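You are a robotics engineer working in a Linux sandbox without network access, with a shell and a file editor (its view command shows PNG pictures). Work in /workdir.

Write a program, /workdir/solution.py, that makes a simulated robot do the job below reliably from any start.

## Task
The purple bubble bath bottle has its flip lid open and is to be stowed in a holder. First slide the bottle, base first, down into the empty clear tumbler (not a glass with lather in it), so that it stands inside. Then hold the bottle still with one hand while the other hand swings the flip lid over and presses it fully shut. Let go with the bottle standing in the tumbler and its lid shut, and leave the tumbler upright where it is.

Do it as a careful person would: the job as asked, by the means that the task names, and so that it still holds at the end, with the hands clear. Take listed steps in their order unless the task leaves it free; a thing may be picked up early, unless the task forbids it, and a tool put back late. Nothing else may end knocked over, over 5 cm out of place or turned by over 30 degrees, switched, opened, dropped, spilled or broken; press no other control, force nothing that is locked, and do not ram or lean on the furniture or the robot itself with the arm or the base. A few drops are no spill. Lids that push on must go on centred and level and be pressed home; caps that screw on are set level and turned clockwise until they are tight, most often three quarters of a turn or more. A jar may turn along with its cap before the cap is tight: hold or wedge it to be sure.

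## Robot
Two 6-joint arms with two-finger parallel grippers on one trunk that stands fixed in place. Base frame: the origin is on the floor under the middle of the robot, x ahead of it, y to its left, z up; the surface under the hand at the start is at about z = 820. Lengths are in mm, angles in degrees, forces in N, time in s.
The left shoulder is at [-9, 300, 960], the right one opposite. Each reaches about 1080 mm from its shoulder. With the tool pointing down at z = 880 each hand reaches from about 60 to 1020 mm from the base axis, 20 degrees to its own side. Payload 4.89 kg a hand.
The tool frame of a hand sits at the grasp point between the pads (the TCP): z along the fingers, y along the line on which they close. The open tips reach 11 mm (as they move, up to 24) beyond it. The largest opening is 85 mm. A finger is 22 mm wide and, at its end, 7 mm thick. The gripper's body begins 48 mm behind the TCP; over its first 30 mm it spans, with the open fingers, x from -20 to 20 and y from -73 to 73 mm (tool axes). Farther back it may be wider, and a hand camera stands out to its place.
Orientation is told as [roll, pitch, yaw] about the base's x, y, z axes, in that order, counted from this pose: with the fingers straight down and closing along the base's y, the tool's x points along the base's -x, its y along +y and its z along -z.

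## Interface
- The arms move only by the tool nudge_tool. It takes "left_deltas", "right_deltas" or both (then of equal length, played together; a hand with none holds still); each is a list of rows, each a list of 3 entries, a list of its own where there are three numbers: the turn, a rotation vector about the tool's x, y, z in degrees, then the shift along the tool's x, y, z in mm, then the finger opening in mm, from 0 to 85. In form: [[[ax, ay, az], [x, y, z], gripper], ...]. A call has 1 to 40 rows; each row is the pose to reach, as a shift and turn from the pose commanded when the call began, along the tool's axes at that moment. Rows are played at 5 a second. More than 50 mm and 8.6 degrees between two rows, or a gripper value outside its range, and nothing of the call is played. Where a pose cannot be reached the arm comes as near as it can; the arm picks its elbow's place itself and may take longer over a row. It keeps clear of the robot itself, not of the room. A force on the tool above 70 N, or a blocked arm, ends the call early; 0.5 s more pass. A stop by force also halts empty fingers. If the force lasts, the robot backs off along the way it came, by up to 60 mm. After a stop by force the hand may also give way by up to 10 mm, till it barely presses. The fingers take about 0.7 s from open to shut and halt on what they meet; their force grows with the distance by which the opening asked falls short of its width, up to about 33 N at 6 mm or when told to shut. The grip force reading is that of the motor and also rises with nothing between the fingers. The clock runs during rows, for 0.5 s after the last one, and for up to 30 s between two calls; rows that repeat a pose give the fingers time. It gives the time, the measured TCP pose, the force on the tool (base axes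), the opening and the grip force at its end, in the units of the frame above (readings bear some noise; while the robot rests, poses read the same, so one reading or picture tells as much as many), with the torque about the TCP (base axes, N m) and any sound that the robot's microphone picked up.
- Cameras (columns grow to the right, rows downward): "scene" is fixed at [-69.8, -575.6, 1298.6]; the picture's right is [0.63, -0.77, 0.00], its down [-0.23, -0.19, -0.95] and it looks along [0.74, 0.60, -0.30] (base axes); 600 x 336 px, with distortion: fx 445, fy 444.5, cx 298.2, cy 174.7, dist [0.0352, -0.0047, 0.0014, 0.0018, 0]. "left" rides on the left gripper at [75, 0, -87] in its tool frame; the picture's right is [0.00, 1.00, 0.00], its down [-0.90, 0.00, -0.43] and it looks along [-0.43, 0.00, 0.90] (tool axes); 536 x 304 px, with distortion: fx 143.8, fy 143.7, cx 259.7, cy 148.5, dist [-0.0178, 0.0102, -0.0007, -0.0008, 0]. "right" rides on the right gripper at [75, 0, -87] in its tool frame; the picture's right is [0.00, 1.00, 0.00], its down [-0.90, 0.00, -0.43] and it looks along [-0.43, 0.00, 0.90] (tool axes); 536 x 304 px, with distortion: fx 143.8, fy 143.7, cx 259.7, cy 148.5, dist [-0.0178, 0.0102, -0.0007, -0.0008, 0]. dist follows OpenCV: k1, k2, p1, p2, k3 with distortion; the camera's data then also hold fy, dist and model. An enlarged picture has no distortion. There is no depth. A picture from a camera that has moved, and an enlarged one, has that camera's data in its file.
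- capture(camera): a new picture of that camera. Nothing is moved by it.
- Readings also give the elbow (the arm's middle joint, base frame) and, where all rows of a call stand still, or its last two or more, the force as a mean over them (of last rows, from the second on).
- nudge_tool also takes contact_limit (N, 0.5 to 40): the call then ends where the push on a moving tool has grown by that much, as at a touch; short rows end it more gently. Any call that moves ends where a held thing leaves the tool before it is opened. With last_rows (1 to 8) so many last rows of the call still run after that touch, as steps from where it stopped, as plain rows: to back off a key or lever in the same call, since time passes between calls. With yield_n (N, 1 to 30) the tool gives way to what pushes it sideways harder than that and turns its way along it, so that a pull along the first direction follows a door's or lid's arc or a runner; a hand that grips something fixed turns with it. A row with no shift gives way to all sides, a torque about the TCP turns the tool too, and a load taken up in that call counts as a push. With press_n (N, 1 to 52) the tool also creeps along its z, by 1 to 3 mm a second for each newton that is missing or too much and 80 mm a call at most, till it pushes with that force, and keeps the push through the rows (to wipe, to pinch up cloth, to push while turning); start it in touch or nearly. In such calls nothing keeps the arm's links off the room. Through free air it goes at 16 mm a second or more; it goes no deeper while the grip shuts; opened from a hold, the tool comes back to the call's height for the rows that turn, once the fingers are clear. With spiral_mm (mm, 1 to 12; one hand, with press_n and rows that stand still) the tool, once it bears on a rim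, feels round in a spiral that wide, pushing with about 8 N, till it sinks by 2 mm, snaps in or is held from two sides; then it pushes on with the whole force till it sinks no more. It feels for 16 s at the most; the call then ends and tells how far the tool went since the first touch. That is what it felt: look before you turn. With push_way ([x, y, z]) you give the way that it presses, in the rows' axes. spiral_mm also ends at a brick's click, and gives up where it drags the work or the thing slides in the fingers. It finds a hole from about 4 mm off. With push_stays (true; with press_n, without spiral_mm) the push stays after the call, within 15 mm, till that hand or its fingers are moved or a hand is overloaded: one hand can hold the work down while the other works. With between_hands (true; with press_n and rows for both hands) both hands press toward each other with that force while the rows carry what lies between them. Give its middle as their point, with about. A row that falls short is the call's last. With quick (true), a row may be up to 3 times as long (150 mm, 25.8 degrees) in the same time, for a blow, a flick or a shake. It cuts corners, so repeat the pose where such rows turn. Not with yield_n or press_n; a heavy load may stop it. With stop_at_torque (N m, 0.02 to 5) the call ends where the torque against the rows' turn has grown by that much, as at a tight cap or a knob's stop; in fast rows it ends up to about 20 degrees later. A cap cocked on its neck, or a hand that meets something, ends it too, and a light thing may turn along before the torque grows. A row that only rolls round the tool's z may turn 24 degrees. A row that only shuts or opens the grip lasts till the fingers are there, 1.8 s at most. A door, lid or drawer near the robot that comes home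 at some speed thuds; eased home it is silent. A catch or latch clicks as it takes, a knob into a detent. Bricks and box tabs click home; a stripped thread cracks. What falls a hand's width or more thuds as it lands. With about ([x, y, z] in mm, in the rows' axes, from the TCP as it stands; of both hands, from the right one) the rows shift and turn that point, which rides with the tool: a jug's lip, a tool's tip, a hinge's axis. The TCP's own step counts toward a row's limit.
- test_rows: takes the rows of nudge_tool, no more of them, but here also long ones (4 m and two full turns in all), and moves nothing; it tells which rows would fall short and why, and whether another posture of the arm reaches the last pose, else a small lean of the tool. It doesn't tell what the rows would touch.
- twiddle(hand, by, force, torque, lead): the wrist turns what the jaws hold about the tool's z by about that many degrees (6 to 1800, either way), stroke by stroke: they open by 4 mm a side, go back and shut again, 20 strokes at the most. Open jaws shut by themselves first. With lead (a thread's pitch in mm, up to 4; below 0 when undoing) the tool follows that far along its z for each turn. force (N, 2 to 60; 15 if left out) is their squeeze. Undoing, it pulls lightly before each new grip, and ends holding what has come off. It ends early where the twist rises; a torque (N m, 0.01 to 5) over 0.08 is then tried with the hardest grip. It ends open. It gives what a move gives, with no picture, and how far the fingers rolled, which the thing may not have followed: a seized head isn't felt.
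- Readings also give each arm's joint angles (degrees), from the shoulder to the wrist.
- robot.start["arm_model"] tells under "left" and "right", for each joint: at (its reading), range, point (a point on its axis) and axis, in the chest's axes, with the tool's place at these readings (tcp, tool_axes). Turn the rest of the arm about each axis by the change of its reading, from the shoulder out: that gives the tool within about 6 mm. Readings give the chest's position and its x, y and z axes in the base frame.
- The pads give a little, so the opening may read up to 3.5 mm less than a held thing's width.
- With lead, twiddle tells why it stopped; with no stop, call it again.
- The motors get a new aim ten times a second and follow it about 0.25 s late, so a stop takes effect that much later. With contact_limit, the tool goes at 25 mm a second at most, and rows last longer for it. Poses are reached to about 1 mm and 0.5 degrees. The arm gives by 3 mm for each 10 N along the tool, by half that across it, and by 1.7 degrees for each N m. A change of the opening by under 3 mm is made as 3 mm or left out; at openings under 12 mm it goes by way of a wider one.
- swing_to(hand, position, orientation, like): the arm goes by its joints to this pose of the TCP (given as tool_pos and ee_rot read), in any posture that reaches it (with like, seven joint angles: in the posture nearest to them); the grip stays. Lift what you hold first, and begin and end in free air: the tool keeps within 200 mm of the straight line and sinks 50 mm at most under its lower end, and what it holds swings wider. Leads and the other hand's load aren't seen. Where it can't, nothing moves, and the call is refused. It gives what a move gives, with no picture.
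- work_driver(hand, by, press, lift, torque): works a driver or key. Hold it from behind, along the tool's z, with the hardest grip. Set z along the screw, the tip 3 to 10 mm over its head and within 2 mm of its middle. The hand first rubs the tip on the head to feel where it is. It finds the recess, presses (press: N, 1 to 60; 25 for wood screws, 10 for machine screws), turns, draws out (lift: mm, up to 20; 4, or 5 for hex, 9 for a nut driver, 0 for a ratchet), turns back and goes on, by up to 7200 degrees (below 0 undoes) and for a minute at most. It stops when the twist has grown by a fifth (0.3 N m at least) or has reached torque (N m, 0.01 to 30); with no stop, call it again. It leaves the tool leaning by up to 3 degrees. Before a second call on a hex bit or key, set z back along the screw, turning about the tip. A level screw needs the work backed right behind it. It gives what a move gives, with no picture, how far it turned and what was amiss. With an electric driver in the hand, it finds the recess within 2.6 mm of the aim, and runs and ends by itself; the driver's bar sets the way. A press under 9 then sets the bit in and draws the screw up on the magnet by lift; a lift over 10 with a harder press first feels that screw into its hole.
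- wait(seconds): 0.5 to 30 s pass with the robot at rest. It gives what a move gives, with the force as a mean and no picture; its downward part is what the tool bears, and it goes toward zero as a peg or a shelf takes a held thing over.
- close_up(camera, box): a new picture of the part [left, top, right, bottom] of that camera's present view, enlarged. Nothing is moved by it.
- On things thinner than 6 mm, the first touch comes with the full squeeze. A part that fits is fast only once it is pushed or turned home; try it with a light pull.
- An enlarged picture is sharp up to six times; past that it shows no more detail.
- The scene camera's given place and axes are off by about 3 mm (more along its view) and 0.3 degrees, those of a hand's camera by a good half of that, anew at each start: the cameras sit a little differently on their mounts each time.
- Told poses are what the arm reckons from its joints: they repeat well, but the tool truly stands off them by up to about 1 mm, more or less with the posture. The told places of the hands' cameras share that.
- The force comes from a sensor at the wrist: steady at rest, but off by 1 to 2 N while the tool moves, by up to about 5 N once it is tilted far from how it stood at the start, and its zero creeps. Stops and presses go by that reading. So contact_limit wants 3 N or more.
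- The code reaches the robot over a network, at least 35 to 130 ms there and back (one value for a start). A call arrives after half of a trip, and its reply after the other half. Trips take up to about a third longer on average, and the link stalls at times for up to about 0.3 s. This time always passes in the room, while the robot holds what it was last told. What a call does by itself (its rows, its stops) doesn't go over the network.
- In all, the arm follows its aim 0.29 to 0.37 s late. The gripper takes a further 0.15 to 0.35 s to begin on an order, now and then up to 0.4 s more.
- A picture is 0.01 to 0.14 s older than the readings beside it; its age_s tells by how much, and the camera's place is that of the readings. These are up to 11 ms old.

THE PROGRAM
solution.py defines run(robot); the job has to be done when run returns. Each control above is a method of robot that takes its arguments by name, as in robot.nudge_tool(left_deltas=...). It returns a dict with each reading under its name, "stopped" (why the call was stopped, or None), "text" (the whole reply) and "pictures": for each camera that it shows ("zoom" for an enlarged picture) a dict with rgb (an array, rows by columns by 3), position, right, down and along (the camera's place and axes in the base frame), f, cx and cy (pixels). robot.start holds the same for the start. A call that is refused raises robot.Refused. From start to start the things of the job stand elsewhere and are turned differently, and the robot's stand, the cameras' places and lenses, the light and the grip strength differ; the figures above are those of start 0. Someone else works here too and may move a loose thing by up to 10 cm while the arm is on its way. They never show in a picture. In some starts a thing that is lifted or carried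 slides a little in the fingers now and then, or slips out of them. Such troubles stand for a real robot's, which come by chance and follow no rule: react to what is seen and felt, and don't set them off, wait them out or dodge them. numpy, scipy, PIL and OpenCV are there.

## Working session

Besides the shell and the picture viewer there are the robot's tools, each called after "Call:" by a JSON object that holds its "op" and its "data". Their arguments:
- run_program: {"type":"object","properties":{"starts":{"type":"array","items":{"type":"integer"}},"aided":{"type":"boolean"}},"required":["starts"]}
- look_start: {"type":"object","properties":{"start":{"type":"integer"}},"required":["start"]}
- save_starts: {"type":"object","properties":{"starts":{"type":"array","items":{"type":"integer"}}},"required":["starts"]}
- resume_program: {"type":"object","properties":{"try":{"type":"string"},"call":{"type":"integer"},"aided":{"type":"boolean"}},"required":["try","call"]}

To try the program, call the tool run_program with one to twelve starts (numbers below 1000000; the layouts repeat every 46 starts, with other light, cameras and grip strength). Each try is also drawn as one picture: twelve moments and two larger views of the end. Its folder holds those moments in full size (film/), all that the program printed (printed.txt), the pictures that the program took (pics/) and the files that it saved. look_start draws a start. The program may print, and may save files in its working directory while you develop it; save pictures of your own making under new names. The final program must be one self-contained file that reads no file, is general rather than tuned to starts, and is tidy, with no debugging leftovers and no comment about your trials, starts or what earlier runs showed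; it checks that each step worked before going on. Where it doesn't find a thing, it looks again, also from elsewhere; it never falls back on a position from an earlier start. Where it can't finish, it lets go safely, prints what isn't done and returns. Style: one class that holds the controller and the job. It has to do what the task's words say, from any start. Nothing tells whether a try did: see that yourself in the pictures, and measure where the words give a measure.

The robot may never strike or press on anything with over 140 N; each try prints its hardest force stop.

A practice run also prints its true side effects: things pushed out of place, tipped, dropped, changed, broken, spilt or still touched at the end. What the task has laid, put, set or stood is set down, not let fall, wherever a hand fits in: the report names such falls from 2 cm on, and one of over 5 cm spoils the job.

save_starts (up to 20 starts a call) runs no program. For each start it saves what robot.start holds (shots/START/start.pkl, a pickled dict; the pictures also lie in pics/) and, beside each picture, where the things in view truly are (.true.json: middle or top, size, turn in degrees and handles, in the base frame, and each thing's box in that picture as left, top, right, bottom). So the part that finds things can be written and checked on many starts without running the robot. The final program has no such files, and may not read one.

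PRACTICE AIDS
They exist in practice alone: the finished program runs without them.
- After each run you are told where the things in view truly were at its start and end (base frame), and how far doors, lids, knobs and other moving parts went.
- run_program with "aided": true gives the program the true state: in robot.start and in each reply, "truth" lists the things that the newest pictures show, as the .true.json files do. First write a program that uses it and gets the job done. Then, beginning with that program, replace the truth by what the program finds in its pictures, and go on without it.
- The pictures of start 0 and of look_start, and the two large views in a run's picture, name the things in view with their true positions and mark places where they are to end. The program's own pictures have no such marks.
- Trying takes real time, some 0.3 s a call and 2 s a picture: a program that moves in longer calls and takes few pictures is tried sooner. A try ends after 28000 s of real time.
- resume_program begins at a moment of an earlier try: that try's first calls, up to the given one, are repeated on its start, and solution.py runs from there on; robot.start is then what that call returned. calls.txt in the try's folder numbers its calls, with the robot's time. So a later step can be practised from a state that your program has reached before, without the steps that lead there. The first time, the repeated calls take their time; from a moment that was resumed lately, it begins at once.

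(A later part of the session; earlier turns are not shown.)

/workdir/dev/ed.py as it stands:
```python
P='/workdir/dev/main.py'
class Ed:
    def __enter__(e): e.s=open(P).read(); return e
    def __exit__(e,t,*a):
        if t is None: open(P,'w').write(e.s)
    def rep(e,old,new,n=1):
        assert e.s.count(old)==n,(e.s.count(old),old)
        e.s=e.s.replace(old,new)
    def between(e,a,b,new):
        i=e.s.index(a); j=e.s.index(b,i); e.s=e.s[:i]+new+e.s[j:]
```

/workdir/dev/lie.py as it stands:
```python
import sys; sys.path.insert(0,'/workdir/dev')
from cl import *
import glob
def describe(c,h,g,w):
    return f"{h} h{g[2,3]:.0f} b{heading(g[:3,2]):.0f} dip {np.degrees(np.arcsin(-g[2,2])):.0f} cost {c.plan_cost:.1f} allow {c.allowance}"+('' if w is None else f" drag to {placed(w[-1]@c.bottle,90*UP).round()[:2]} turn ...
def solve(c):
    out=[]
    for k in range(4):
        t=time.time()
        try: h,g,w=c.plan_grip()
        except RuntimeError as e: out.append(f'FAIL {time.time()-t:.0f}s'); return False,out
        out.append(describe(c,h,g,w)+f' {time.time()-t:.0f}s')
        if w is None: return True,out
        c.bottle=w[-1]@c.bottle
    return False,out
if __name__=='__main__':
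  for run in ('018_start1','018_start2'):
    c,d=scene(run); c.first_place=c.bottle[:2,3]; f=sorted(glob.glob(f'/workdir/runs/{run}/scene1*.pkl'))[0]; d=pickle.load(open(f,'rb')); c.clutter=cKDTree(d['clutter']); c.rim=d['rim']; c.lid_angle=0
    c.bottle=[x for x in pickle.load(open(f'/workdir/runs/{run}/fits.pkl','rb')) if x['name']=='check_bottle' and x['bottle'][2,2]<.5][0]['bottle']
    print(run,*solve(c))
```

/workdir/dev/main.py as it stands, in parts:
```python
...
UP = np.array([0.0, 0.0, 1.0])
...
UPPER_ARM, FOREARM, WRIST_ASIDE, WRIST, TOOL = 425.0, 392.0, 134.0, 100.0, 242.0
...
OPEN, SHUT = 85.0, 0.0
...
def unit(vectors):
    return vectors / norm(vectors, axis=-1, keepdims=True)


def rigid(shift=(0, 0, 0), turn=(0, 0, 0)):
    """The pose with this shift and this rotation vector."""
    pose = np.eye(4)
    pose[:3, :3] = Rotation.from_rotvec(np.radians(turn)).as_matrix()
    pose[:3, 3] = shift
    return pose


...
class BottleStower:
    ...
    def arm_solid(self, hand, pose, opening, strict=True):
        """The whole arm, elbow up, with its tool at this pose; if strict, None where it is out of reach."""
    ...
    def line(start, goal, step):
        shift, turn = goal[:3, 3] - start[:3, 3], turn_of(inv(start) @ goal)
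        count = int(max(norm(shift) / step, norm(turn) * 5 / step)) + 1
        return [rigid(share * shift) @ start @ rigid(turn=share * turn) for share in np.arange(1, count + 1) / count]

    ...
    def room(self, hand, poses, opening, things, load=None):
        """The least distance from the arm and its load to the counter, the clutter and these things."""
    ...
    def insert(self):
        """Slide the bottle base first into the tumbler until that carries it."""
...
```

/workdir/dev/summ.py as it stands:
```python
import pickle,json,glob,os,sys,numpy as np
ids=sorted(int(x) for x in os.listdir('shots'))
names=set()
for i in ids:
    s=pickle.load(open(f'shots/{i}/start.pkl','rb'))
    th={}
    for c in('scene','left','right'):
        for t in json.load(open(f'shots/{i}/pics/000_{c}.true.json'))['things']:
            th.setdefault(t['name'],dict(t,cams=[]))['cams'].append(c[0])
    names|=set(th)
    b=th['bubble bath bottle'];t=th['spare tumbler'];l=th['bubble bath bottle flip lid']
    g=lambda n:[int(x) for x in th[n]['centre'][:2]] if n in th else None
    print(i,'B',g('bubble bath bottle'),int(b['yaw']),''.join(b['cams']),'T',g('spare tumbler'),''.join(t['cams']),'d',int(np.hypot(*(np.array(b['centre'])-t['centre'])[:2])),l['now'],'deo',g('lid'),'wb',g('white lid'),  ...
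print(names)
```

```bash
cd /workdir; python - <<'E'
import sys; sys.path.insert(0,'dev')
from ed import Ed
with Ed() as e:
    e.between('''        dense = [rigid(base, np.interp(share''','''    def room(''','''        ways = [[rigid(base, np.interp(share, (0, 1), swings) * UP) @ rigid(share * shift) @ first
                 @ rigid(turn=share * way_round) @ rigid(TOOL * UP) for share in np.linspace(0, 1, 9)]
                for way_round in ([turn] if norm(turn) < 120 else [turn, turn - 360 * unit(turn)])]
        dense = min(ways, key=lambda way: sum(self.arm_solid(hand, pose, SHUT) is None for pose in way))
        return [pose for a, b in zip(dense, dense[1:]) for pose in self.line(a, b, step)]

''')
E
cat dev/mc.py; nproc; python dev/summ.py 2>/dev/null | cut -c1-120 | head -50
```

```text
import os; os.environ['OMP_NUM_THREADS']='1'; os.environ['OPENBLAS_NUM_THREADS']='1'
import sys; sys.path.insert(0,'/workdir/dev')
from lie import *
seed=int(sys.argv[1]); rng=np.random.default_rng(seed); runs=sorted(glob.glob('/workdir/runs/018_*')+glob.glob('/workdir/runs/019_*'))
for it in range(int(sys.argv[2])):
    run=os.path.basename(runs[rng.integers(len(runs))]); c,d=scene(run); c.first_place=c.bottle[:2,3]; c.lid_angle=0
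    while True:
        p=c.first_place+rng.uniform(0,1)*(c.rim[:2]-c.first_place); a=rng.uniform(0,360); u=np.array([np.cos(np.radians(a)),np.sin(np.radians(a))])
        mid=p+rng.uniform(90,170)*u
        B=rigid((*mid,COUNTER+21),(a+90+rng.normal(0,15))*UP)@rigid(turn=(90,0,0))@rigid(-90*UP)@rigid(turn=rng.choice([0,180])*UP)
        s=c.bottle_solid(B)
        if c.clutter.query(s[:,:3])[0].min()>10 and distance(s,c.tumbler_solid())>3 and mid[0]>330: break
    c.bottle=B; ok,out=solve(c)
    print('OK  ' if ok else 'FAIL',run,mid.round(),round(a),'T',c.rim[:2].round(),out,flush=True)
    if not ok: pickle.dump((run,B),open(f'/tmp/fail_{seed}_{it}.pkl','wb'))
2
0 B [581, -44] -57 slr T [508, -206] slr d 177 110.0 deo None wb [870, -170] True
1 B [825, 131] -149 slr T [559, -97] slr d 350 110.0 deo [819, 241] wb None True
2 B [759, -57] 3 slr T [508, -223] slr d 300 110.0 deo [742, 64] wb [870, -170] True
3 B [794, 241] -134 slr T [513, -125] slr d 461 110.0 deo None wb None True
4 B [689, -155] 141 slr T [390, -420] slr d 399 110.0 deo None wb None True
5 B [372, 472] -45 slr T [354, 284] slr d 188 110.0 deo [395, 750] wb [685, 495] True
6 B [840, 58] 127 slr T [510, -112] slr d 371 110.0 deo None wb [834, -205] True
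7 B [572, -279] 37 slr T [522, -158] slr d 130 110.0 deo None wb None True
8 B [573, 330] -177 slr T [430, 405] slr d 161 110.0 deo [430, 661] wb [685, 495] True
9 B [644, -35] 163 slr T [537, -283] slr d 270 110.0 deo [705, 26] wb [834, -205] True
10 B [903, 61] -54 slr T [843, -52] slr d 127 110.0 deo [780, 160] wb None True
11 B [687, -68] -124 slr T [405, -274] slr d 349 110.0 deo None wb [870, -170] True
12 B [415, 169] 49 slr T [366, 21] slr d 155 110.0 deo [430, 585] wb [685, 445] True
13 B [873, 67] 61 slr T [608, -222] slr d 392 110.0 deo None wb [870, -170] True
14 B [735, -98] -109 slr T [409, -253] slr d 360 110.0 deo [821, 142] wb None True
15 B [899, 93] 158 slr T [588, 11] slr d 321 110.0 deo None wb [870, -170] True
16 B [471, 633] 97 slr T [488, 199] slr d 434 110.0 deo [430, 731] wb None True
17 B [817, -78] -66 slr T [679, 0] slr d 158 110.0 deo None wb [870, -240] True
18 B [563, 324] -8 slr T [552, 428] slr d 104 110.0 deo [430, 661] wb [685, 495] True
19 B [653, -85] -99 slr T [767, 0] slr d 142 110.0 deo [812, 248] wb [870, -170] True
20 B [829, -16] -70 slr T [483, -242] slr d 413 110.0 deo [771, 93] wb [870, -170] True
21 B [926, 52] 94 slr T [762, -15] slr d 177 110.0 deo None wb None True
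22 B [678, -158] -5 slr T [753, 12] slr d 185 110.0 deo [844, 166] wb None True
23 B [844, 231] 63 slr T [740, -113] slr d 359 110.0 deo None wb None True
24 B [836, 35] 166 slr T [853, 202] slr d 167 110.0 deo None wb None True
25 B [867, 28] -13 slr T [666, -38] slr d 211 110.0 deo None wb None True
26 B [726, 159] 27 slr T [530, -204] slr d 412 110.0 deo None wb [870, -170] True
27 B [526, 555] 75 slr T [481, 150] slr d 407 110.0 deo [430, 638] wb [685, 495] True
28 B [979, 183] 167 slr T [665, -93] slr d 418 110.0 deo None wb [834, -205] True
29 B [707, -48] -10 slr T [516, -55] slr d 191 110.0 deo [811, 250] wb None True
30 B [420, 445] 127 slr T [394, 237] slr d 209 110.0 deo [348, 750] wb [685, 495] True
31 B [910, 267] -142 slr T [689, 14] slr d 335 110.0 deo None wb None True
32 B [502, -129] -111 slr T [412, -397] slr d 282 110.0 deo None wb None True
33 B [539, 613] 38 slr T [349, 377] slr d 302 110.0 deo [430, 628] wb [685, 495] True
{'deodorant can', 'white lid', 'dish soap bottle', 'spare tumbler', 'bubble bath bottle', 'paper bag', 'lid', 'wall cabi
```

```bash
cd /workdir && ls && ls dev && wc -l dev/main.py && cat dev/mk.sh && cat dev/wrap.py && ls runs | tail -20
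```

```text
dev
pics
runs
shots
solution.py
start0
view
calib.py
cl.py
cloud013_start10.pkl
cloud013_start31.pkl
cloud014_start10.pkl
cloud014_start3.pkl
cloud10.pkl
cloud16.pkl
cloud2.pkl
cloud3.pkl
collect.py
common.py
data.py
diag.py
ed.py
exp1.py
exp_seat.py
exp_seat2.py
exp_str.py
fit.py
kin.py
kin_body.py
lg.py
lie.py
main.py
main_017.py
main_018.py
main_025.py
mc.py
mk.sh
mont.py
off.py
p1.py
rect.py
st.py
summ.py
t1.py
t2.py
unwrap.py
wrap.py
1293 dev/main.py
cd /workdir; if [ "$1" = clean ]; then cp dev/main.py solution.py; else cat dev/main.py dev/wrap.py > solution.py; fi; python -m py_compile solution.py; rm -rf __pycache__


# ---------------- dev logging only
import time, pickle, functools
VERBOSE_DUMP = True
def run(robot):
    TR = {}; LOG = []; N = [0]; t0 = time.time()
    class Spy:
        Refused = robot.Refused; start = robot.start
        def __getattr__(s, k):
            def f(**kw):
                r = getattr(robot, k)(**kw); N[0] += 1
                for t in r.get('truth', []):
                    o = TR.get(t['name']); TR[t['name']] = t
                    if o and CC and 'size' in t and (t['name'] != 'bubble bath bottle' or not CC[0].holder) and np.linalg.norm(np.subtract(o['centre'], t['centre'])) > 4: LOG.append(f"  !! #{N[0]} {t['name']} {o['centre']} {o['yaw']} -> {t['centre']} {t['yaw']} tilt {t['tilt']}")
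                if k == 'nudge_tool':
                    h = 'left' if 'left_deltas' in kw else 'right'; heard = [l for l in r['text'].split('\n') if l.startswith('heard')]
                    if r['stopped'] or heard or len(kw) > 1 or np.linalg.norm(r[h+'_force']) > 9: LOG.append(f"     #{N[0]} {h} {[k for k in kw if 'deltas' not in k]} {r[h+'_tool_pos']} F {r[h+'_force']} gap {r[h+'_finger_gap']} {(r['stopped'] or '')[:75]} {heard}")
                return r
            return f
    CC = []; c = BottleStower(Spy()); CC.append(c); fits = []; dump = []
    f1 = lambda v: np.round(np.array(v, float), 1).tolist()
    def vs():
        out = ''
        b = TR.get('bubble bath bottle'); t = TR.get('spare tumbler'); l = TR.get('bubble bath bottle flip lid')
        if c.bottle is not None:
            out += f" B {f1(c.bottle[:3,3])} yaw {heading(c.bottle[:3,0]):.0f} tilt {np.degrees(np.arccos(min(1,c.bottle[2,2]))):.1f}"
            if b: out += f" err {f1(placed(c.bottle,87.7*UP)-b['centre'])} {wrapped(heading(c.bottle[:3,0])-b['yaw']):.0f} ttilt {b['tilt']}"
        if c.rim is not None and t: out += f" Terr {f1(c.rim[:2]-t['centre'][:2])}"
        out += f" lid {c.lid_angle:.0f}" + (f"/{l['now']:.0f}" if l else '')
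        if c.holder: out += f" grip {f1(c.grip[:3,3])} gap {c.gap(c.holder)}"
        return out
    def wrap(name):
        fn = getattr(c, name)
        def g(*a, **k):
            n0 = len(fits); r = None
            try:
                r = fn(*a, **k); return r
            finally:
                ex = ''
                if name in ('check_bottle', 'check_held', 'refind_tumbler', 'find_bottle', 'find_tumbler'):
                    ex = ' m ' + ' '.join((f"{f['bottle_match']:.2f}" if f['bottle'] is not None else '') + (f"/{f['rim_match']:.2f}" if f['rim'] is not None else '') for f in fits[n0:][-9:])
                    if len(fits) > n0:
                        f = r if isinstance(r, dict) else fits[-1]
                        dump.append(dict(name=name, call=N[0], bottle=f['bottle'], rim=f['rim'], lid=c.lid_angle, truth=dict(TR), views=[{k: v for k, v in w.items() if k != 'tone'} for w in f['views']], raw=[w['position'] for w in f['raw']]))
                if name == 'measure_lid' and r is not None: ex = f" -> {r} " + ' '.join(f'{100*x:.0f}' for x in c.lid_scores[::2])
                if name == 'plan_grip' and r: ex = f" {r[0]} bearing {heading(r[1][:3,2]):.0f} dip {np.degrees(np.arcsin(-r[1][2,2])):.0f} cost {c.plan_cost:.1f} allow {c.allowance} h {r[1][2,3]:.0f} drag {None if r[2] is None else (f1(placed(r[2][-1]@c.bottle,90*UP)),round(turn_of(r[2][-1])[2]))}"
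                LOG.append(f"#{N[0]} t{c.state['t']:.0f} r{time.time()-t0:.0f} {name}{ex}" + (vs() if name not in ('measure_lid', 'plan_grip') else ''))
                del fits[n0:]
                open('log.txt', 'w').write('\n'.join(LOG) + '\n')
        setattr(c, name, g)
    al = c.align
    def spy(views, *a, **k):
        fits.append(dict(al(views, *a, **k), raw=views)); return fits[-1]
    c.align = spy
    for name in ('open_lid', 'close_on', 'find_tumbler', 'find_bottle', 'check_bottle', 'check_held', 'measure_lid', 'plan_grip', 'refind_tumbler', 'seat', 'swing_lid', 'set_down', 'let_go', 'clear_hands', 'attempt'): wrap(name)
    mc = c.map_clutter
    def mc2(views):
        mc(views); pickle.dump(dict(clutter=c.clutter.data, bottle=c.bottle, rim=c.rim, views=[{k: v for k, v in w.items() if k != 'tone'} for w in views]), open('scene.pkl' if N[0] < 60 else f'scene{N[0]}.pkl', 'wb'))
    c.map_clutter = mc2
    try: c.run()
    finally: pickle.dump(dump, open('fits.pkl', 'wb'))
025_start15
025_start17
025_start18
025_start19
025_start20
025_start21
025_start22
025_start23
025_start25
026_start21
027_start1
027_start13
027_start19
027_start2
027_start21
027_start26
027_start27
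027_start30
027_start31
027_start33
```

```bash
cd /workdir && sed -n 1,420p dev/main.py
```

```text
"""Stand the bubble bath bottle in the clear tumbler, then shut its flip lid with the other hand.

Lengths are in mm and angles in degrees; poses are 4 x 4 matrices in the base frame.
The bottle's own frame has its origin in the middle of its base, x along its broad faces,
y toward the hinge and z up its axis. Solids are arrays of balls, one row (x, y, z, radius) each.
A step that goes wrong raises RuntimeError; the hands are then cleared and the job is taken up anew.
"""
from itertools import product
from operator import itemgetter

import cv2
import numpy as np
from numpy.linalg import inv, norm
from scipy import ndimage
from scipy.spatial import cKDTree
from scipy.spatial.distance import cdist
from scipy.spatial.transform import Rotation

UP = np.array([0.0, 0.0, 1.0])
COUNTER = 820.0

# Robot
SIDE = {"left": 1, "right": -1}
OTHER = {"left": "right", "right": "left"}
CAMERAS = ("left", "right", "scene")
ARM_BASE = np.array([60.0, 420.0, 960.0])
UPPER_ARM, FOREARM, WRIST_ASIDE, WRIST, TOOL = 425.0, 392.0, 134.0, 100.0, 242.0
JOINT_LOW = np.array([-160, -88, 18, -58, 18, -165])
JOINT_HIGH = np.array([160, 105, 156, 265, 162, 165])
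LENS_IN_TOOL = np.array([75.0, 0.0, -87.0])
OPEN, SHUT = 85.0, 0.0
# Places to look from and to wait at: x, distance to the hand's own side, z, dip of the fingers
SURVEY = ((360, 320, 1250, 90), (420, 190, 1250, 90), (520, 320, 1250, 85), (550, 180, 1250, 76),
          (620, 310, 1240, 68), (700, 150, 1230, 64), (720, 260, 1230, 60))
PARK = (330, 340, 1310, 90)
# Walls are not looked for, so the arms keep this near to the middle unless the work lies farther out
LEEWAY = 565.0

# Bottle: height, half width and half thickness; labels: from and to which angle and height
PROFILE = np.array([(0, 29.5, 17.5), (3, 32.7, 19.9), (8, 33.5, 20.9), (30, 33.7, 21.1), (45, 33.1, 20.6),
                    (65, 30.5, 18.7), (85, 32.6, 20.1), (105, 33.3, 20.3), (118, 32.9, 19.8),
                    (125, 31.6, 18.9), (135, 26.7, 16.5), (145, 21.9, 16.9), (155, 18.2, 17.5), (160, 17.3, 17)])
LABELS = ((-152.4, -27.6, 15.9, 105.3), (36.4, 143.6, 20.1, 94.6))
CAP_RADIUS, CAP_FOOT, CAP_TOP = 19.3, 160.0, 175.3
HINGE = np.array([0.0, 19.5, 177.0])
LID_UNDER, LID_TOP, LID_AJAR, LID_STOP = -1.4, 8.1, 110.0, 150.0
NOTHING, PURPLE, LABEL, CAP, LID = range(5)
GRIP_HEIGHT, SLID_HEIGHTS, LIFT = 105.0, (127.0, 148.0, 169.0), 110.0
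# Grips in the bottle's frame: height, bearing, dip and roll
CARRYING_GRIPS = tuple(product((GRIP_HEIGHT,), range(0, 360, 90), (35, 22, 46, 10), (0,)))
DRAGGING_GRIPS = tuple(product((25, GRIP_HEIGHT), range(0, 360, 90), (-46, -33, -18, 0, 18, 35), (0, 180)))

# Tumbler
RIM_HEIGHT, RIM_RADIUS = COUNTER + 91.5, 38.3
SEATED = COUNTER + 38.0

PLAIN_EDGE, PURPLE_EDGE, DARK_LINE = range(3)
MATCHED = 0.25
COST, REGRIP_COST = itemgetter(0), 6.0
ATTEMPTS = 8


def unit(vectors):
    return vectors / norm(vectors, axis=-1, keepdims=True)


def rigid(shift=(0, 0, 0), turn=(0, 0, 0)):
    """The pose with this shift and this rotation vector."""
    pose = np.eye(4)
    pose[:3, :3] = Rotation.from_rotvec(np.radians(turn)).as_matrix()
    pose[:3, 3] = shift
    return pose


def turn_of(pose):
    return Rotation.from_matrix(pose[:3, :3]).as_rotvec(degrees=True)


def heading(vector):
    return np.degrees(np.arctan2(vector[1], vector[0]))


def wrapped(angle):
    return (angle + 180) % 360 - 180


def placed(pose, points):
    """Points or balls, carried from the pose's frame into its parent's."""
    points = np.array(points, float)
    points[..., :3] = points[..., :3] @ pose[:3, :3].T + pose[:3, 3]
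    return points


def balls(points, radius):
    points = np.reshape(points, (-1, 3))
    return np.c_[points, np.full(len(points), radius)]


def ring(radius, height, count):
    angles = np.linspace(0, 2 * np.pi, count)
    return np.c_[radius * np.cos(angles), radius * np.sin(angles), np.full(count, height)]


def distance(some, others):
    return (cdist(some[:, :3], others[:, :3]) - some[:, 3:] - others[:, 3]).min()


def pointing(place, bearing, dip, roll=0):
    """Tool pose whose fingers point along a bearing and dip below the level, camera underneath."""
    return rigid(place, bearing * UP) @ rigid(turn=(0, 90 + dip, 0)) @ rigid(turn=roll * UP)


class BottleStower:
    def __init__(self, robot):
        self.robot = robot
        self.state = robot.start
        self.clicked = self.pressed = False
        self.opening = dict.fromkeys(SIDE, OPEN)
        self.hand_solids = {}
        self.build_bottle()
        self.lenses = {camera: self.picture(camera) for camera in CAMERAS}
        self.lens_poses = {hand: self.where(hand) for hand in SIDE}
        self.leeway = {hand: max(LEEWAY, self.sprawl(hand, self.arm_solid(hand, self.where(hand), OPEN, False)) + 10)
                       for hand in SIDE}
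        self.clutter = None
        self.allowance = 0
        self.bottle = None
        self.lid_angle = LID_AJAR
        self.rim = None
        self.holder = None
        self.grip = None
        self.first_place = self.picked_at = None
        self.way_out = None

    # ------------------------------------------------------------------ shapes

    @staticmethod
    def section(height):
        """Half width, half thickness and squareness of the bottle's oval section."""
        return (np.interp(height, PROFILE[:, 0], PROFILE[:, 1]), np.interp(height, PROFILE[:, 0], PROFILE[:, 2]),
                np.interp(height, (125, 155), (2.53, 2)))

    def skin(self, angle, height):
        angle, height = np.broadcast_arrays(np.radians(angle), height)
        wide, thick, power = self.section(height)
        scale = (abs(np.cos(angle)) ** power + abs(np.sin(angle)) ** power) ** (-1 / power)
        return np.stack([wide * np.cos(angle) * scale, thick * np.sin(angle) * scale, height], -1)

    @staticmethod
    def lid_frame(angle):
        """The lid's middle and axes in the bottle's frame."""
        return rigid(HINGE, (-angle, 0, 0)) @ rigid((0, -HINGE[1], 0))

    def build_bottle(self):
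        """The bottle as a grid of parts, as a surface with normals, and as the curves drawn on it."""
        x, y, z = np.ogrid[-40:41, -25:26, -1:178]
        wide, thick, power = self.section(z)
        body = (abs(x / wide) ** power + abs(y / thick) ** power < 1) & (z >= 0) & (z < CAP_FOOT)
        around = np.degrees(np.arctan2(y / thick, x / wide))
        self.parts = (body * PURPLE).astype(np.uint8)
        self.parts[(np.hypot(x, y) < CAP_RADIUS) & (z >= CAP_FOOT) & (z <= CAP_TOP)] = CAP
        self.curves = [(self.skin(np.arange(0, 361, 10), 1), PURPLE),
                       (ring(CAP_RADIUS, CAP_FOOT, 25), CAP), (ring(CAP_RADIUS, CAP_TOP, 25), CAP)]
        for first, last, low, high in LABELS:
            self.parts[body & (around > first) & (around < last) & (z > low) & (z < high)] = LABEL
            self.curves += [(self.skin(angle, np.linspace(low + 3, high - 3, 14)), LABEL) for angle in (first, last)]
            self.curves += [(self.skin(np.linspace(first + 5, last - 5, 10), level), LABEL) for level in (low, high)]
        angle, height = np.meshgrid(np.arange(0, 361, 3), np.arange(6, 158, 4))
        self.surface = self.skin(angle, height)
        self.normals = unit(np.cross(self.skin(angle + 1, height) - self.skin(angle - 1, height),
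                                     self.skin(angle, height + 2) - self.skin(angle, height - 2)))

    def bottle_solid(self, pose):
        lid = np.vstack([ring(CAP_RADIUS - 3, 3.5, 12), [(0, 0, 3.5), (0, -20, 3.5)]])
        return placed(pose, np.vstack([balls(self.surface[::3, ::10], 1), balls(ring(CAP_RADIUS - 8, 168, 7), 8),
                                       placed(self.lid_frame(self.lid_angle), balls(lid, 5))]))

    def tumbler_solid(self):
        walls = [ring(RIM_RADIUS - 5, -depth, 19) for depth in range(5, 90, 16)]
        return balls(np.vstack(walls) + self.rim[:3], 6)

    def hand_solid(self, opening):
        """The gripper and its camera in the tool frame, as boxes filled with balls."""
        opening = round(opening)
        if opening not in self.hand_solids:
            half, span = opening / 2, 62 + 13 * opening / OPEN
            tip = 11 + 13 * np.sqrt(max(0.0, 1 - (opening / OPEN) ** 2))
            boxes = [((-20, -span, -94), (20, span, -48)), ((-38, -38, -240), (38, 38, -85)),
                     ((-55, -18, -114), (-31, 18, -78)), ((35, -14, -115), (99, 14, -78))]
            for side in (1, -1):
                boxes += [((-11, side * half, tip - 37), (11, side * (half + 13), tip)),
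                          ((-17, side * half, tip - 72), (17, side * (half + span + 20) / 2, tip - 37))]
            filled = []
            for corners in boxes:
                low, high = np.min(corners, 0), np.max(corners, 0)
                radius = (high - low).min() / 2
                counts = np.ceil((high - low - 2 * radius) / (1.4 * radius) - 0.01).astype(int) + 1
                filled.append(balls(list(product(*map(np.linspace, low + radius, high - radius, counts))), radius))
            self.hand_solids[opening] = np.vstack(filled)
        return self.hand_solids[opening]

    def arm_solid(self, hand, pose, opening, strict=True):
        """The whole arm, elbow up, with its tool at this pose; if strict, None where it is out of reach."""
        side, fingers, base = SIDE[hand], pose[:3, 2], self.base(hand)
        wrist = pose[:3, 3] - TOOL * fingers
        offset = wrist - base
        swing = np.arctan2(offset[1], offset[0]) + side * np.arcsin(min(1, WRIST_ASIDE / norm(offset[:2])))
        ahead = np.array([np.cos(swing), np.sin(swing), 0])
        inward = side * np.array([ahead[1], -ahead[0], 0])
        link = unit(side * np.cross(inward, fingers))
        out, up = (offset - WRIST * link) @ ahead, (offset - WRIST * link)[2]
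        bend = np.arccos(np.clip((out ** 2 + up ** 2 - UPPER_ARM ** 2 - FOREARM ** 2)
                                 / (2 * UPPER_ARM * FOREARM), -1, 1))
        lean = np.arctan2(out, up) - np.arctan2(FOREARM * np.sin(bend), UPPER_ARM + FOREARM * np.cos(bend))
        joints = np.degrees([swing, lean, bend, lean + bend + np.pi / 2 - np.arctan2(link @ ahead, link[2]),
                             np.arccos(np.clip(fingers @ inward, -1, 1)),
                             np.arctan2(link @ pose[:3, 1], -link @ pose[:3, 0])])
        joints[3] = wrapped(joints[3] - 103) + 103
        if strict and (norm(offset[:2]) < 180 or (joints < JOINT_LOW).any() or (joints > JOINT_HIGH).any()):
            return None
        elbow = base + UPPER_ARM * (ahead * np.sin(lean) + UP * np.cos(lean))
        knee = wrist - WRIST * link
        return np.vstack([placed(pose, self.hand_solid(opening)),
                          balls(np.linspace(base, elbow, 7) + WRIST_ASIDE * inward, 62),
                          balls(np.linspace(elbow, knee - WRIST_ASIDE * inward, 8), 50),
                          balls([knee - WRIST_ASIDE / 2 * inward, knee, (knee + wrist) / 2, wrist], 52)])

    def arm_now(self, hand):
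        """The arm as it stands, with what it carries."""
        arm = self.arm_solid(hand, self.where(hand), min(self.gap(hand), OPEN), strict=False)
        return np.vstack([arm, self.bottle_solid(self.bottle)]) if hand == self.holder else arm

    @staticmethod
    def sprawl(hand, arm):
        """How far the arm stands out to its own side."""
        return (SIDE[hand] * arm[:, 1] + arm[:, 3]).max()

    @staticmethod
    def base(hand):
        return ARM_BASE * (1, SIDE[hand], 1)

    # ------------------------------------------------------------------ moving

    def where(self, hand):
        pose = rigid(self.state[hand + "_tool_pos"])
        angles = Rotation.from_euler("xyz", self.state[hand + "_ee_rot"], degrees=True)
        pose[:3, :3] = angles.as_matrix() @ np.diag([-1, 1, -1])
        return pose

    def gap(self, hand):
        return self.state[hand + "_finger_gap"]

    def nudge(self, hand, steps, **options):
        """Play poses given in the tool's present frame; returns why the call stopped early, if it did."""
        rows = [[turn_of(step).tolist(), step[:3, 3].tolist(), self.opening[hand]] for step in steps]
        self.state = self.robot.nudge_tool(**{hand + "_deltas": rows}, **options)
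        self.clicked |= any(line.startswith("heard") and "click" in line for line in self.state["text"].split("\n"))
        if hand == self.holder:
            self.bottle = self.where(hand) @ inv(self.grip)
        return self.state["stopped"]

    def play(self, hand, poses, **options):
        """Go through these poses. True if a touch that was felt for, or a sliding load, ended that early."""
        for first in range(0, len(poses), 22):
            chunk = list(poses[first:first + 22])
            origin = inv(self.where(hand))
            stopped = self.nudge(hand, [origin @ pose for pose in chunk + chunk[-1:]], **options)
            if stopped and ("contact_limit" in options or hand == self.holder and "left the tool" in stopped):
                return True
            if stopped:
                raise RuntimeError(f"the {hand} arm was stopped: {stopped}")
            if norm(self.where(hand)[:3, 3] - chunk[-1][:3, 3]) > 20:
                raise RuntimeError(f"the {hand} arm fell short of its aim")
        return False

    def fingers(self, hand, opening):
        if self.opening[hand] != opening:
            self.opening[hand] = opening
            self.nudge(hand, [np.eye(4)] * 5)

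    @staticmethod
    def line(start, goal, step):
        shift, turn = goal[:3, 3] - start[:3, 3], turn_of(inv(start) @ goal)
        count = int(max(norm(shift) / step, norm(turn) * 5 / step)) + 1
        return [rigid(share * shift) @ start @ rigid(turn=share * turn) for share in np.arange(1, count + 1) / count]

    def slide(self, hand, goal, step=20, **options):
        return self.play(hand, self.line(self.where(hand), goal, step), **options)

    def arc(self, hand, start, goal, step):
        """Poses on a way that swings about the arm's base, which keeps an upright load upright."""
        base = self.base(hand)
        wrists = [pose @ rigid(-TOOL * UP) for pose in (start, goal)]
        swings = [heading(wrist[:3, 3] - base) for wrist in wrists]
        first, last = [inv(rigid(base, swing * UP)) @ wrist for swing, wrist in zip(swings, wrists)]
        shift, turn = last[:3, 3] - first[:3, 3], turn_of(inv(first) @ last)
        ways = [[rigid(base, np.interp(share, (0, 1), swings) * UP) @ rigid(share * shift) @ first
                 @ rigid(turn=share * way_round) @ rigid(TOOL * UP) for share in np.linspace(0, 1, 9)]
                for way_round in ([turn] if norm(turn) < 120 else [turn, turn - 360 * unit(turn)])]
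        dense = min(ways, key=lambda way: sum(self.arm_solid(hand, pose, SHUT) is None for pose in way))
        return [pose for a, b in zip(dense, dense[1:]) for pose in self.line(a, b, step)]

    def room(self, hand, poses, opening, things, load=None):
        """The least distance from the arm and its load to the counter, the clutter and these things."""
        least = np.inf
        for pose in poses:
            arm = self.arm_solid(hand, pose, opening)
            if arm is None:
                return -np.inf
            if load is not None:
                arm = np.vstack([arm, placed(pose, load)])
            least = min(least, 4 * ((arm[:, 2] - arm[:, 3]).min() - COUNTER),
                        self.leeway[hand] - self.sprawl(hand, arm) + 10)
            if len(things):
                least = min(least, distance(arm, np.vstack(things)))
            if self.clutter is not None:
                apart = self.clutter.query(arm[:, :3], distance_upper_bound=130)[0] - arm[:, 3]
                least = min(least, apart.min() + self.allowance)
        return least

    def obstacles(self, hand):
        """The other arm, the tumbler and the bottle, unless that is held."""
        things = [self.arm_now(OTHER[hand]) + (0, 0, 0, 10)] + ([] if self.rim is None else [self.tumbler_solid()])
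        return things if self.bottle is None or self.holder else things + [self.bottle_solid(self.bottle)]

    def route(self, hand, goal):
        """A free way to the goal: straight on if it can be, else over the top; None if there is none."""
        start, carrying = self.where(hand), hand == self.holder
        load = self.bottle_solid(inv(self.grip)) if carrying else None
        things = self.obstacles(hand)
        opening, step = min(self.gap(hand), OPEN), 22 if carrying else 34
        ends = [self.room(hand, [pose], opening, things, load) for pose in (start, goal)]
        needed = min([35] + [end - 3 for end in ends if np.isfinite(end)])
        stops = [[start, goal]]
        for level in (1080, 1140, 1200, 1270):
            above = [rigid(max(0, level - pose[2, 3]) * UP) @ pose for pose in (start, goal)]
            stops.append([start, *above, goal])
        if not carrying:
            stops += [way[:2] + [self.station(hand, SURVEY[0])] + way[2:] for way in stops[1:]]
        best, widest = None, min(needed, 8)
        for way in stops:
            legs = [(a, b) for a, b in zip(way, way[1:]) if not np.allclose(a, b)]
            poses = [pose for a, b in legs for pose in self.arc(hand, a, b, step)] or [goal]
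            room = self.room(hand, poses[1:] or poses, opening, things, load)
            if room >= needed:
                return poses
            if room > widest:
                best, widest = poses, room
        return best

    def travel(self, hand, goal):
        poses = self.route(hand, goal)
        if poses is None:
            raise RuntimeError(f"the {hand} arm has no free way")
        return self.play(hand, self.thinned(poses, 30 if hand == self.holder else 45))

    def rise(self, hand, height):
        self.slide(hand, rigid(height * UP) @ self.where(hand), 14)

    @staticmethod
    def thinned(poses, step):
        """The same way in as few rows as this step allows."""
        kept = poses[:1]
        for pose, following in zip(poses[1:], poses[2:]):
            change = inv(kept[-1]) @ following
            if norm(change[:3, 3]) > step or norm(turn_of(change)) > step / 6:
                kept.append(pose)
        return kept + poses[-1:]

    @staticmethod
    def station(hand, spot):
        return pointing((spot[0], SIDE[hand] * spot[1], spot[2]), 0, spot[3])

    def park(self, hand):
        """Take a hand straight up from among the things, then to its waiting place."""
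        pose, goal = self.where(hand), self.station(hand, PARK)
        if pose[2, 3] < 1100:
            rise = self.line(pose, rigid((1130 - pose[2, 3]) * UP) @ pose, 25)
            if self.room(hand, rise, min(self.gap(hand), OPEN), self.obstacles(hand)) > 15:
                self.play(hand, rise)
        if norm(pose[:3, 3] - goal[:3, 3]) > 20:
            self.travel(hand, goal)

    # ------------------------------------------------------------------ pictures

    def prepared(self, view, camera):
        """A picture with its log colours and purpleness, and the arms that may block its sight."""
        rgb = cv2.GaussianBlur(view["rgb"].astype(np.float32), (0, 0), 0.6 if "dist" in view else 1.0)
        red, green, blue = rgb.transpose(2, 0, 1)
        purple = np.clip((np.minimum(1.4 * red, blue) - green) / (np.maximum(blue, green) + 10) / 0.3, 0, 1)
        arms = np.vstack([self.arm_solid(hand, self.where(hand), min(self.gap(hand), OPEN), strict=False)
                          for hand in SIDE])
        view = {key: np.asarray(value) for key, value in view.items()}
        arms = arms[norm(arms[:, :3] - view["position"], axis=1) > arms[:, 3] + 28]
        return dict(view, camera=camera, arms=arms, tone=np.dstack([np.log(rgb + 12), purple]))

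    def picture(self, camera):
        return self.prepared(self.robot.capture(camera=camera)["pictures"][camera], camera)

    def close_ups(self, solid, cameras=CAMERAS):
        """Enlarged pictures of this solid from those cameras that have it in sight."""
        views = []
        for camera in cameras:
            lens = dict(self.lenses[camera])
            if camera in SIDE:
                change = self.where(camera) @ inv(self.lens_poses[camera])
                lens.update({axis: change[:3, :3] @ lens[axis] for axis in ("right", "down", "along")},
                            position=placed(change, lens["position"]))
            size = np.array(lens["rgb"].shape[1::-1])
            pixels = self.project(lens, solid[:, :3])
            pixels = pixels[((pixels > 0) & (pixels < size)).all(1)]
            if len(pixels) < len(solid) / 4:
                continue
            half = np.maximum(0.6 * np.ptp(pixels, axis=0) + 6, 28)
            middle = (pixels.min(0) + pixels.max(0)) / 2
            box = np.r_[np.maximum(middle - half, 0), np.minimum(middle + half, size)].astype(int).tolist()
            views.append(self.prepared(self.robot.close_up(camera=camera, box=box)["pictures"]["zoom"], camera))
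        return views

    @staticmethod
```

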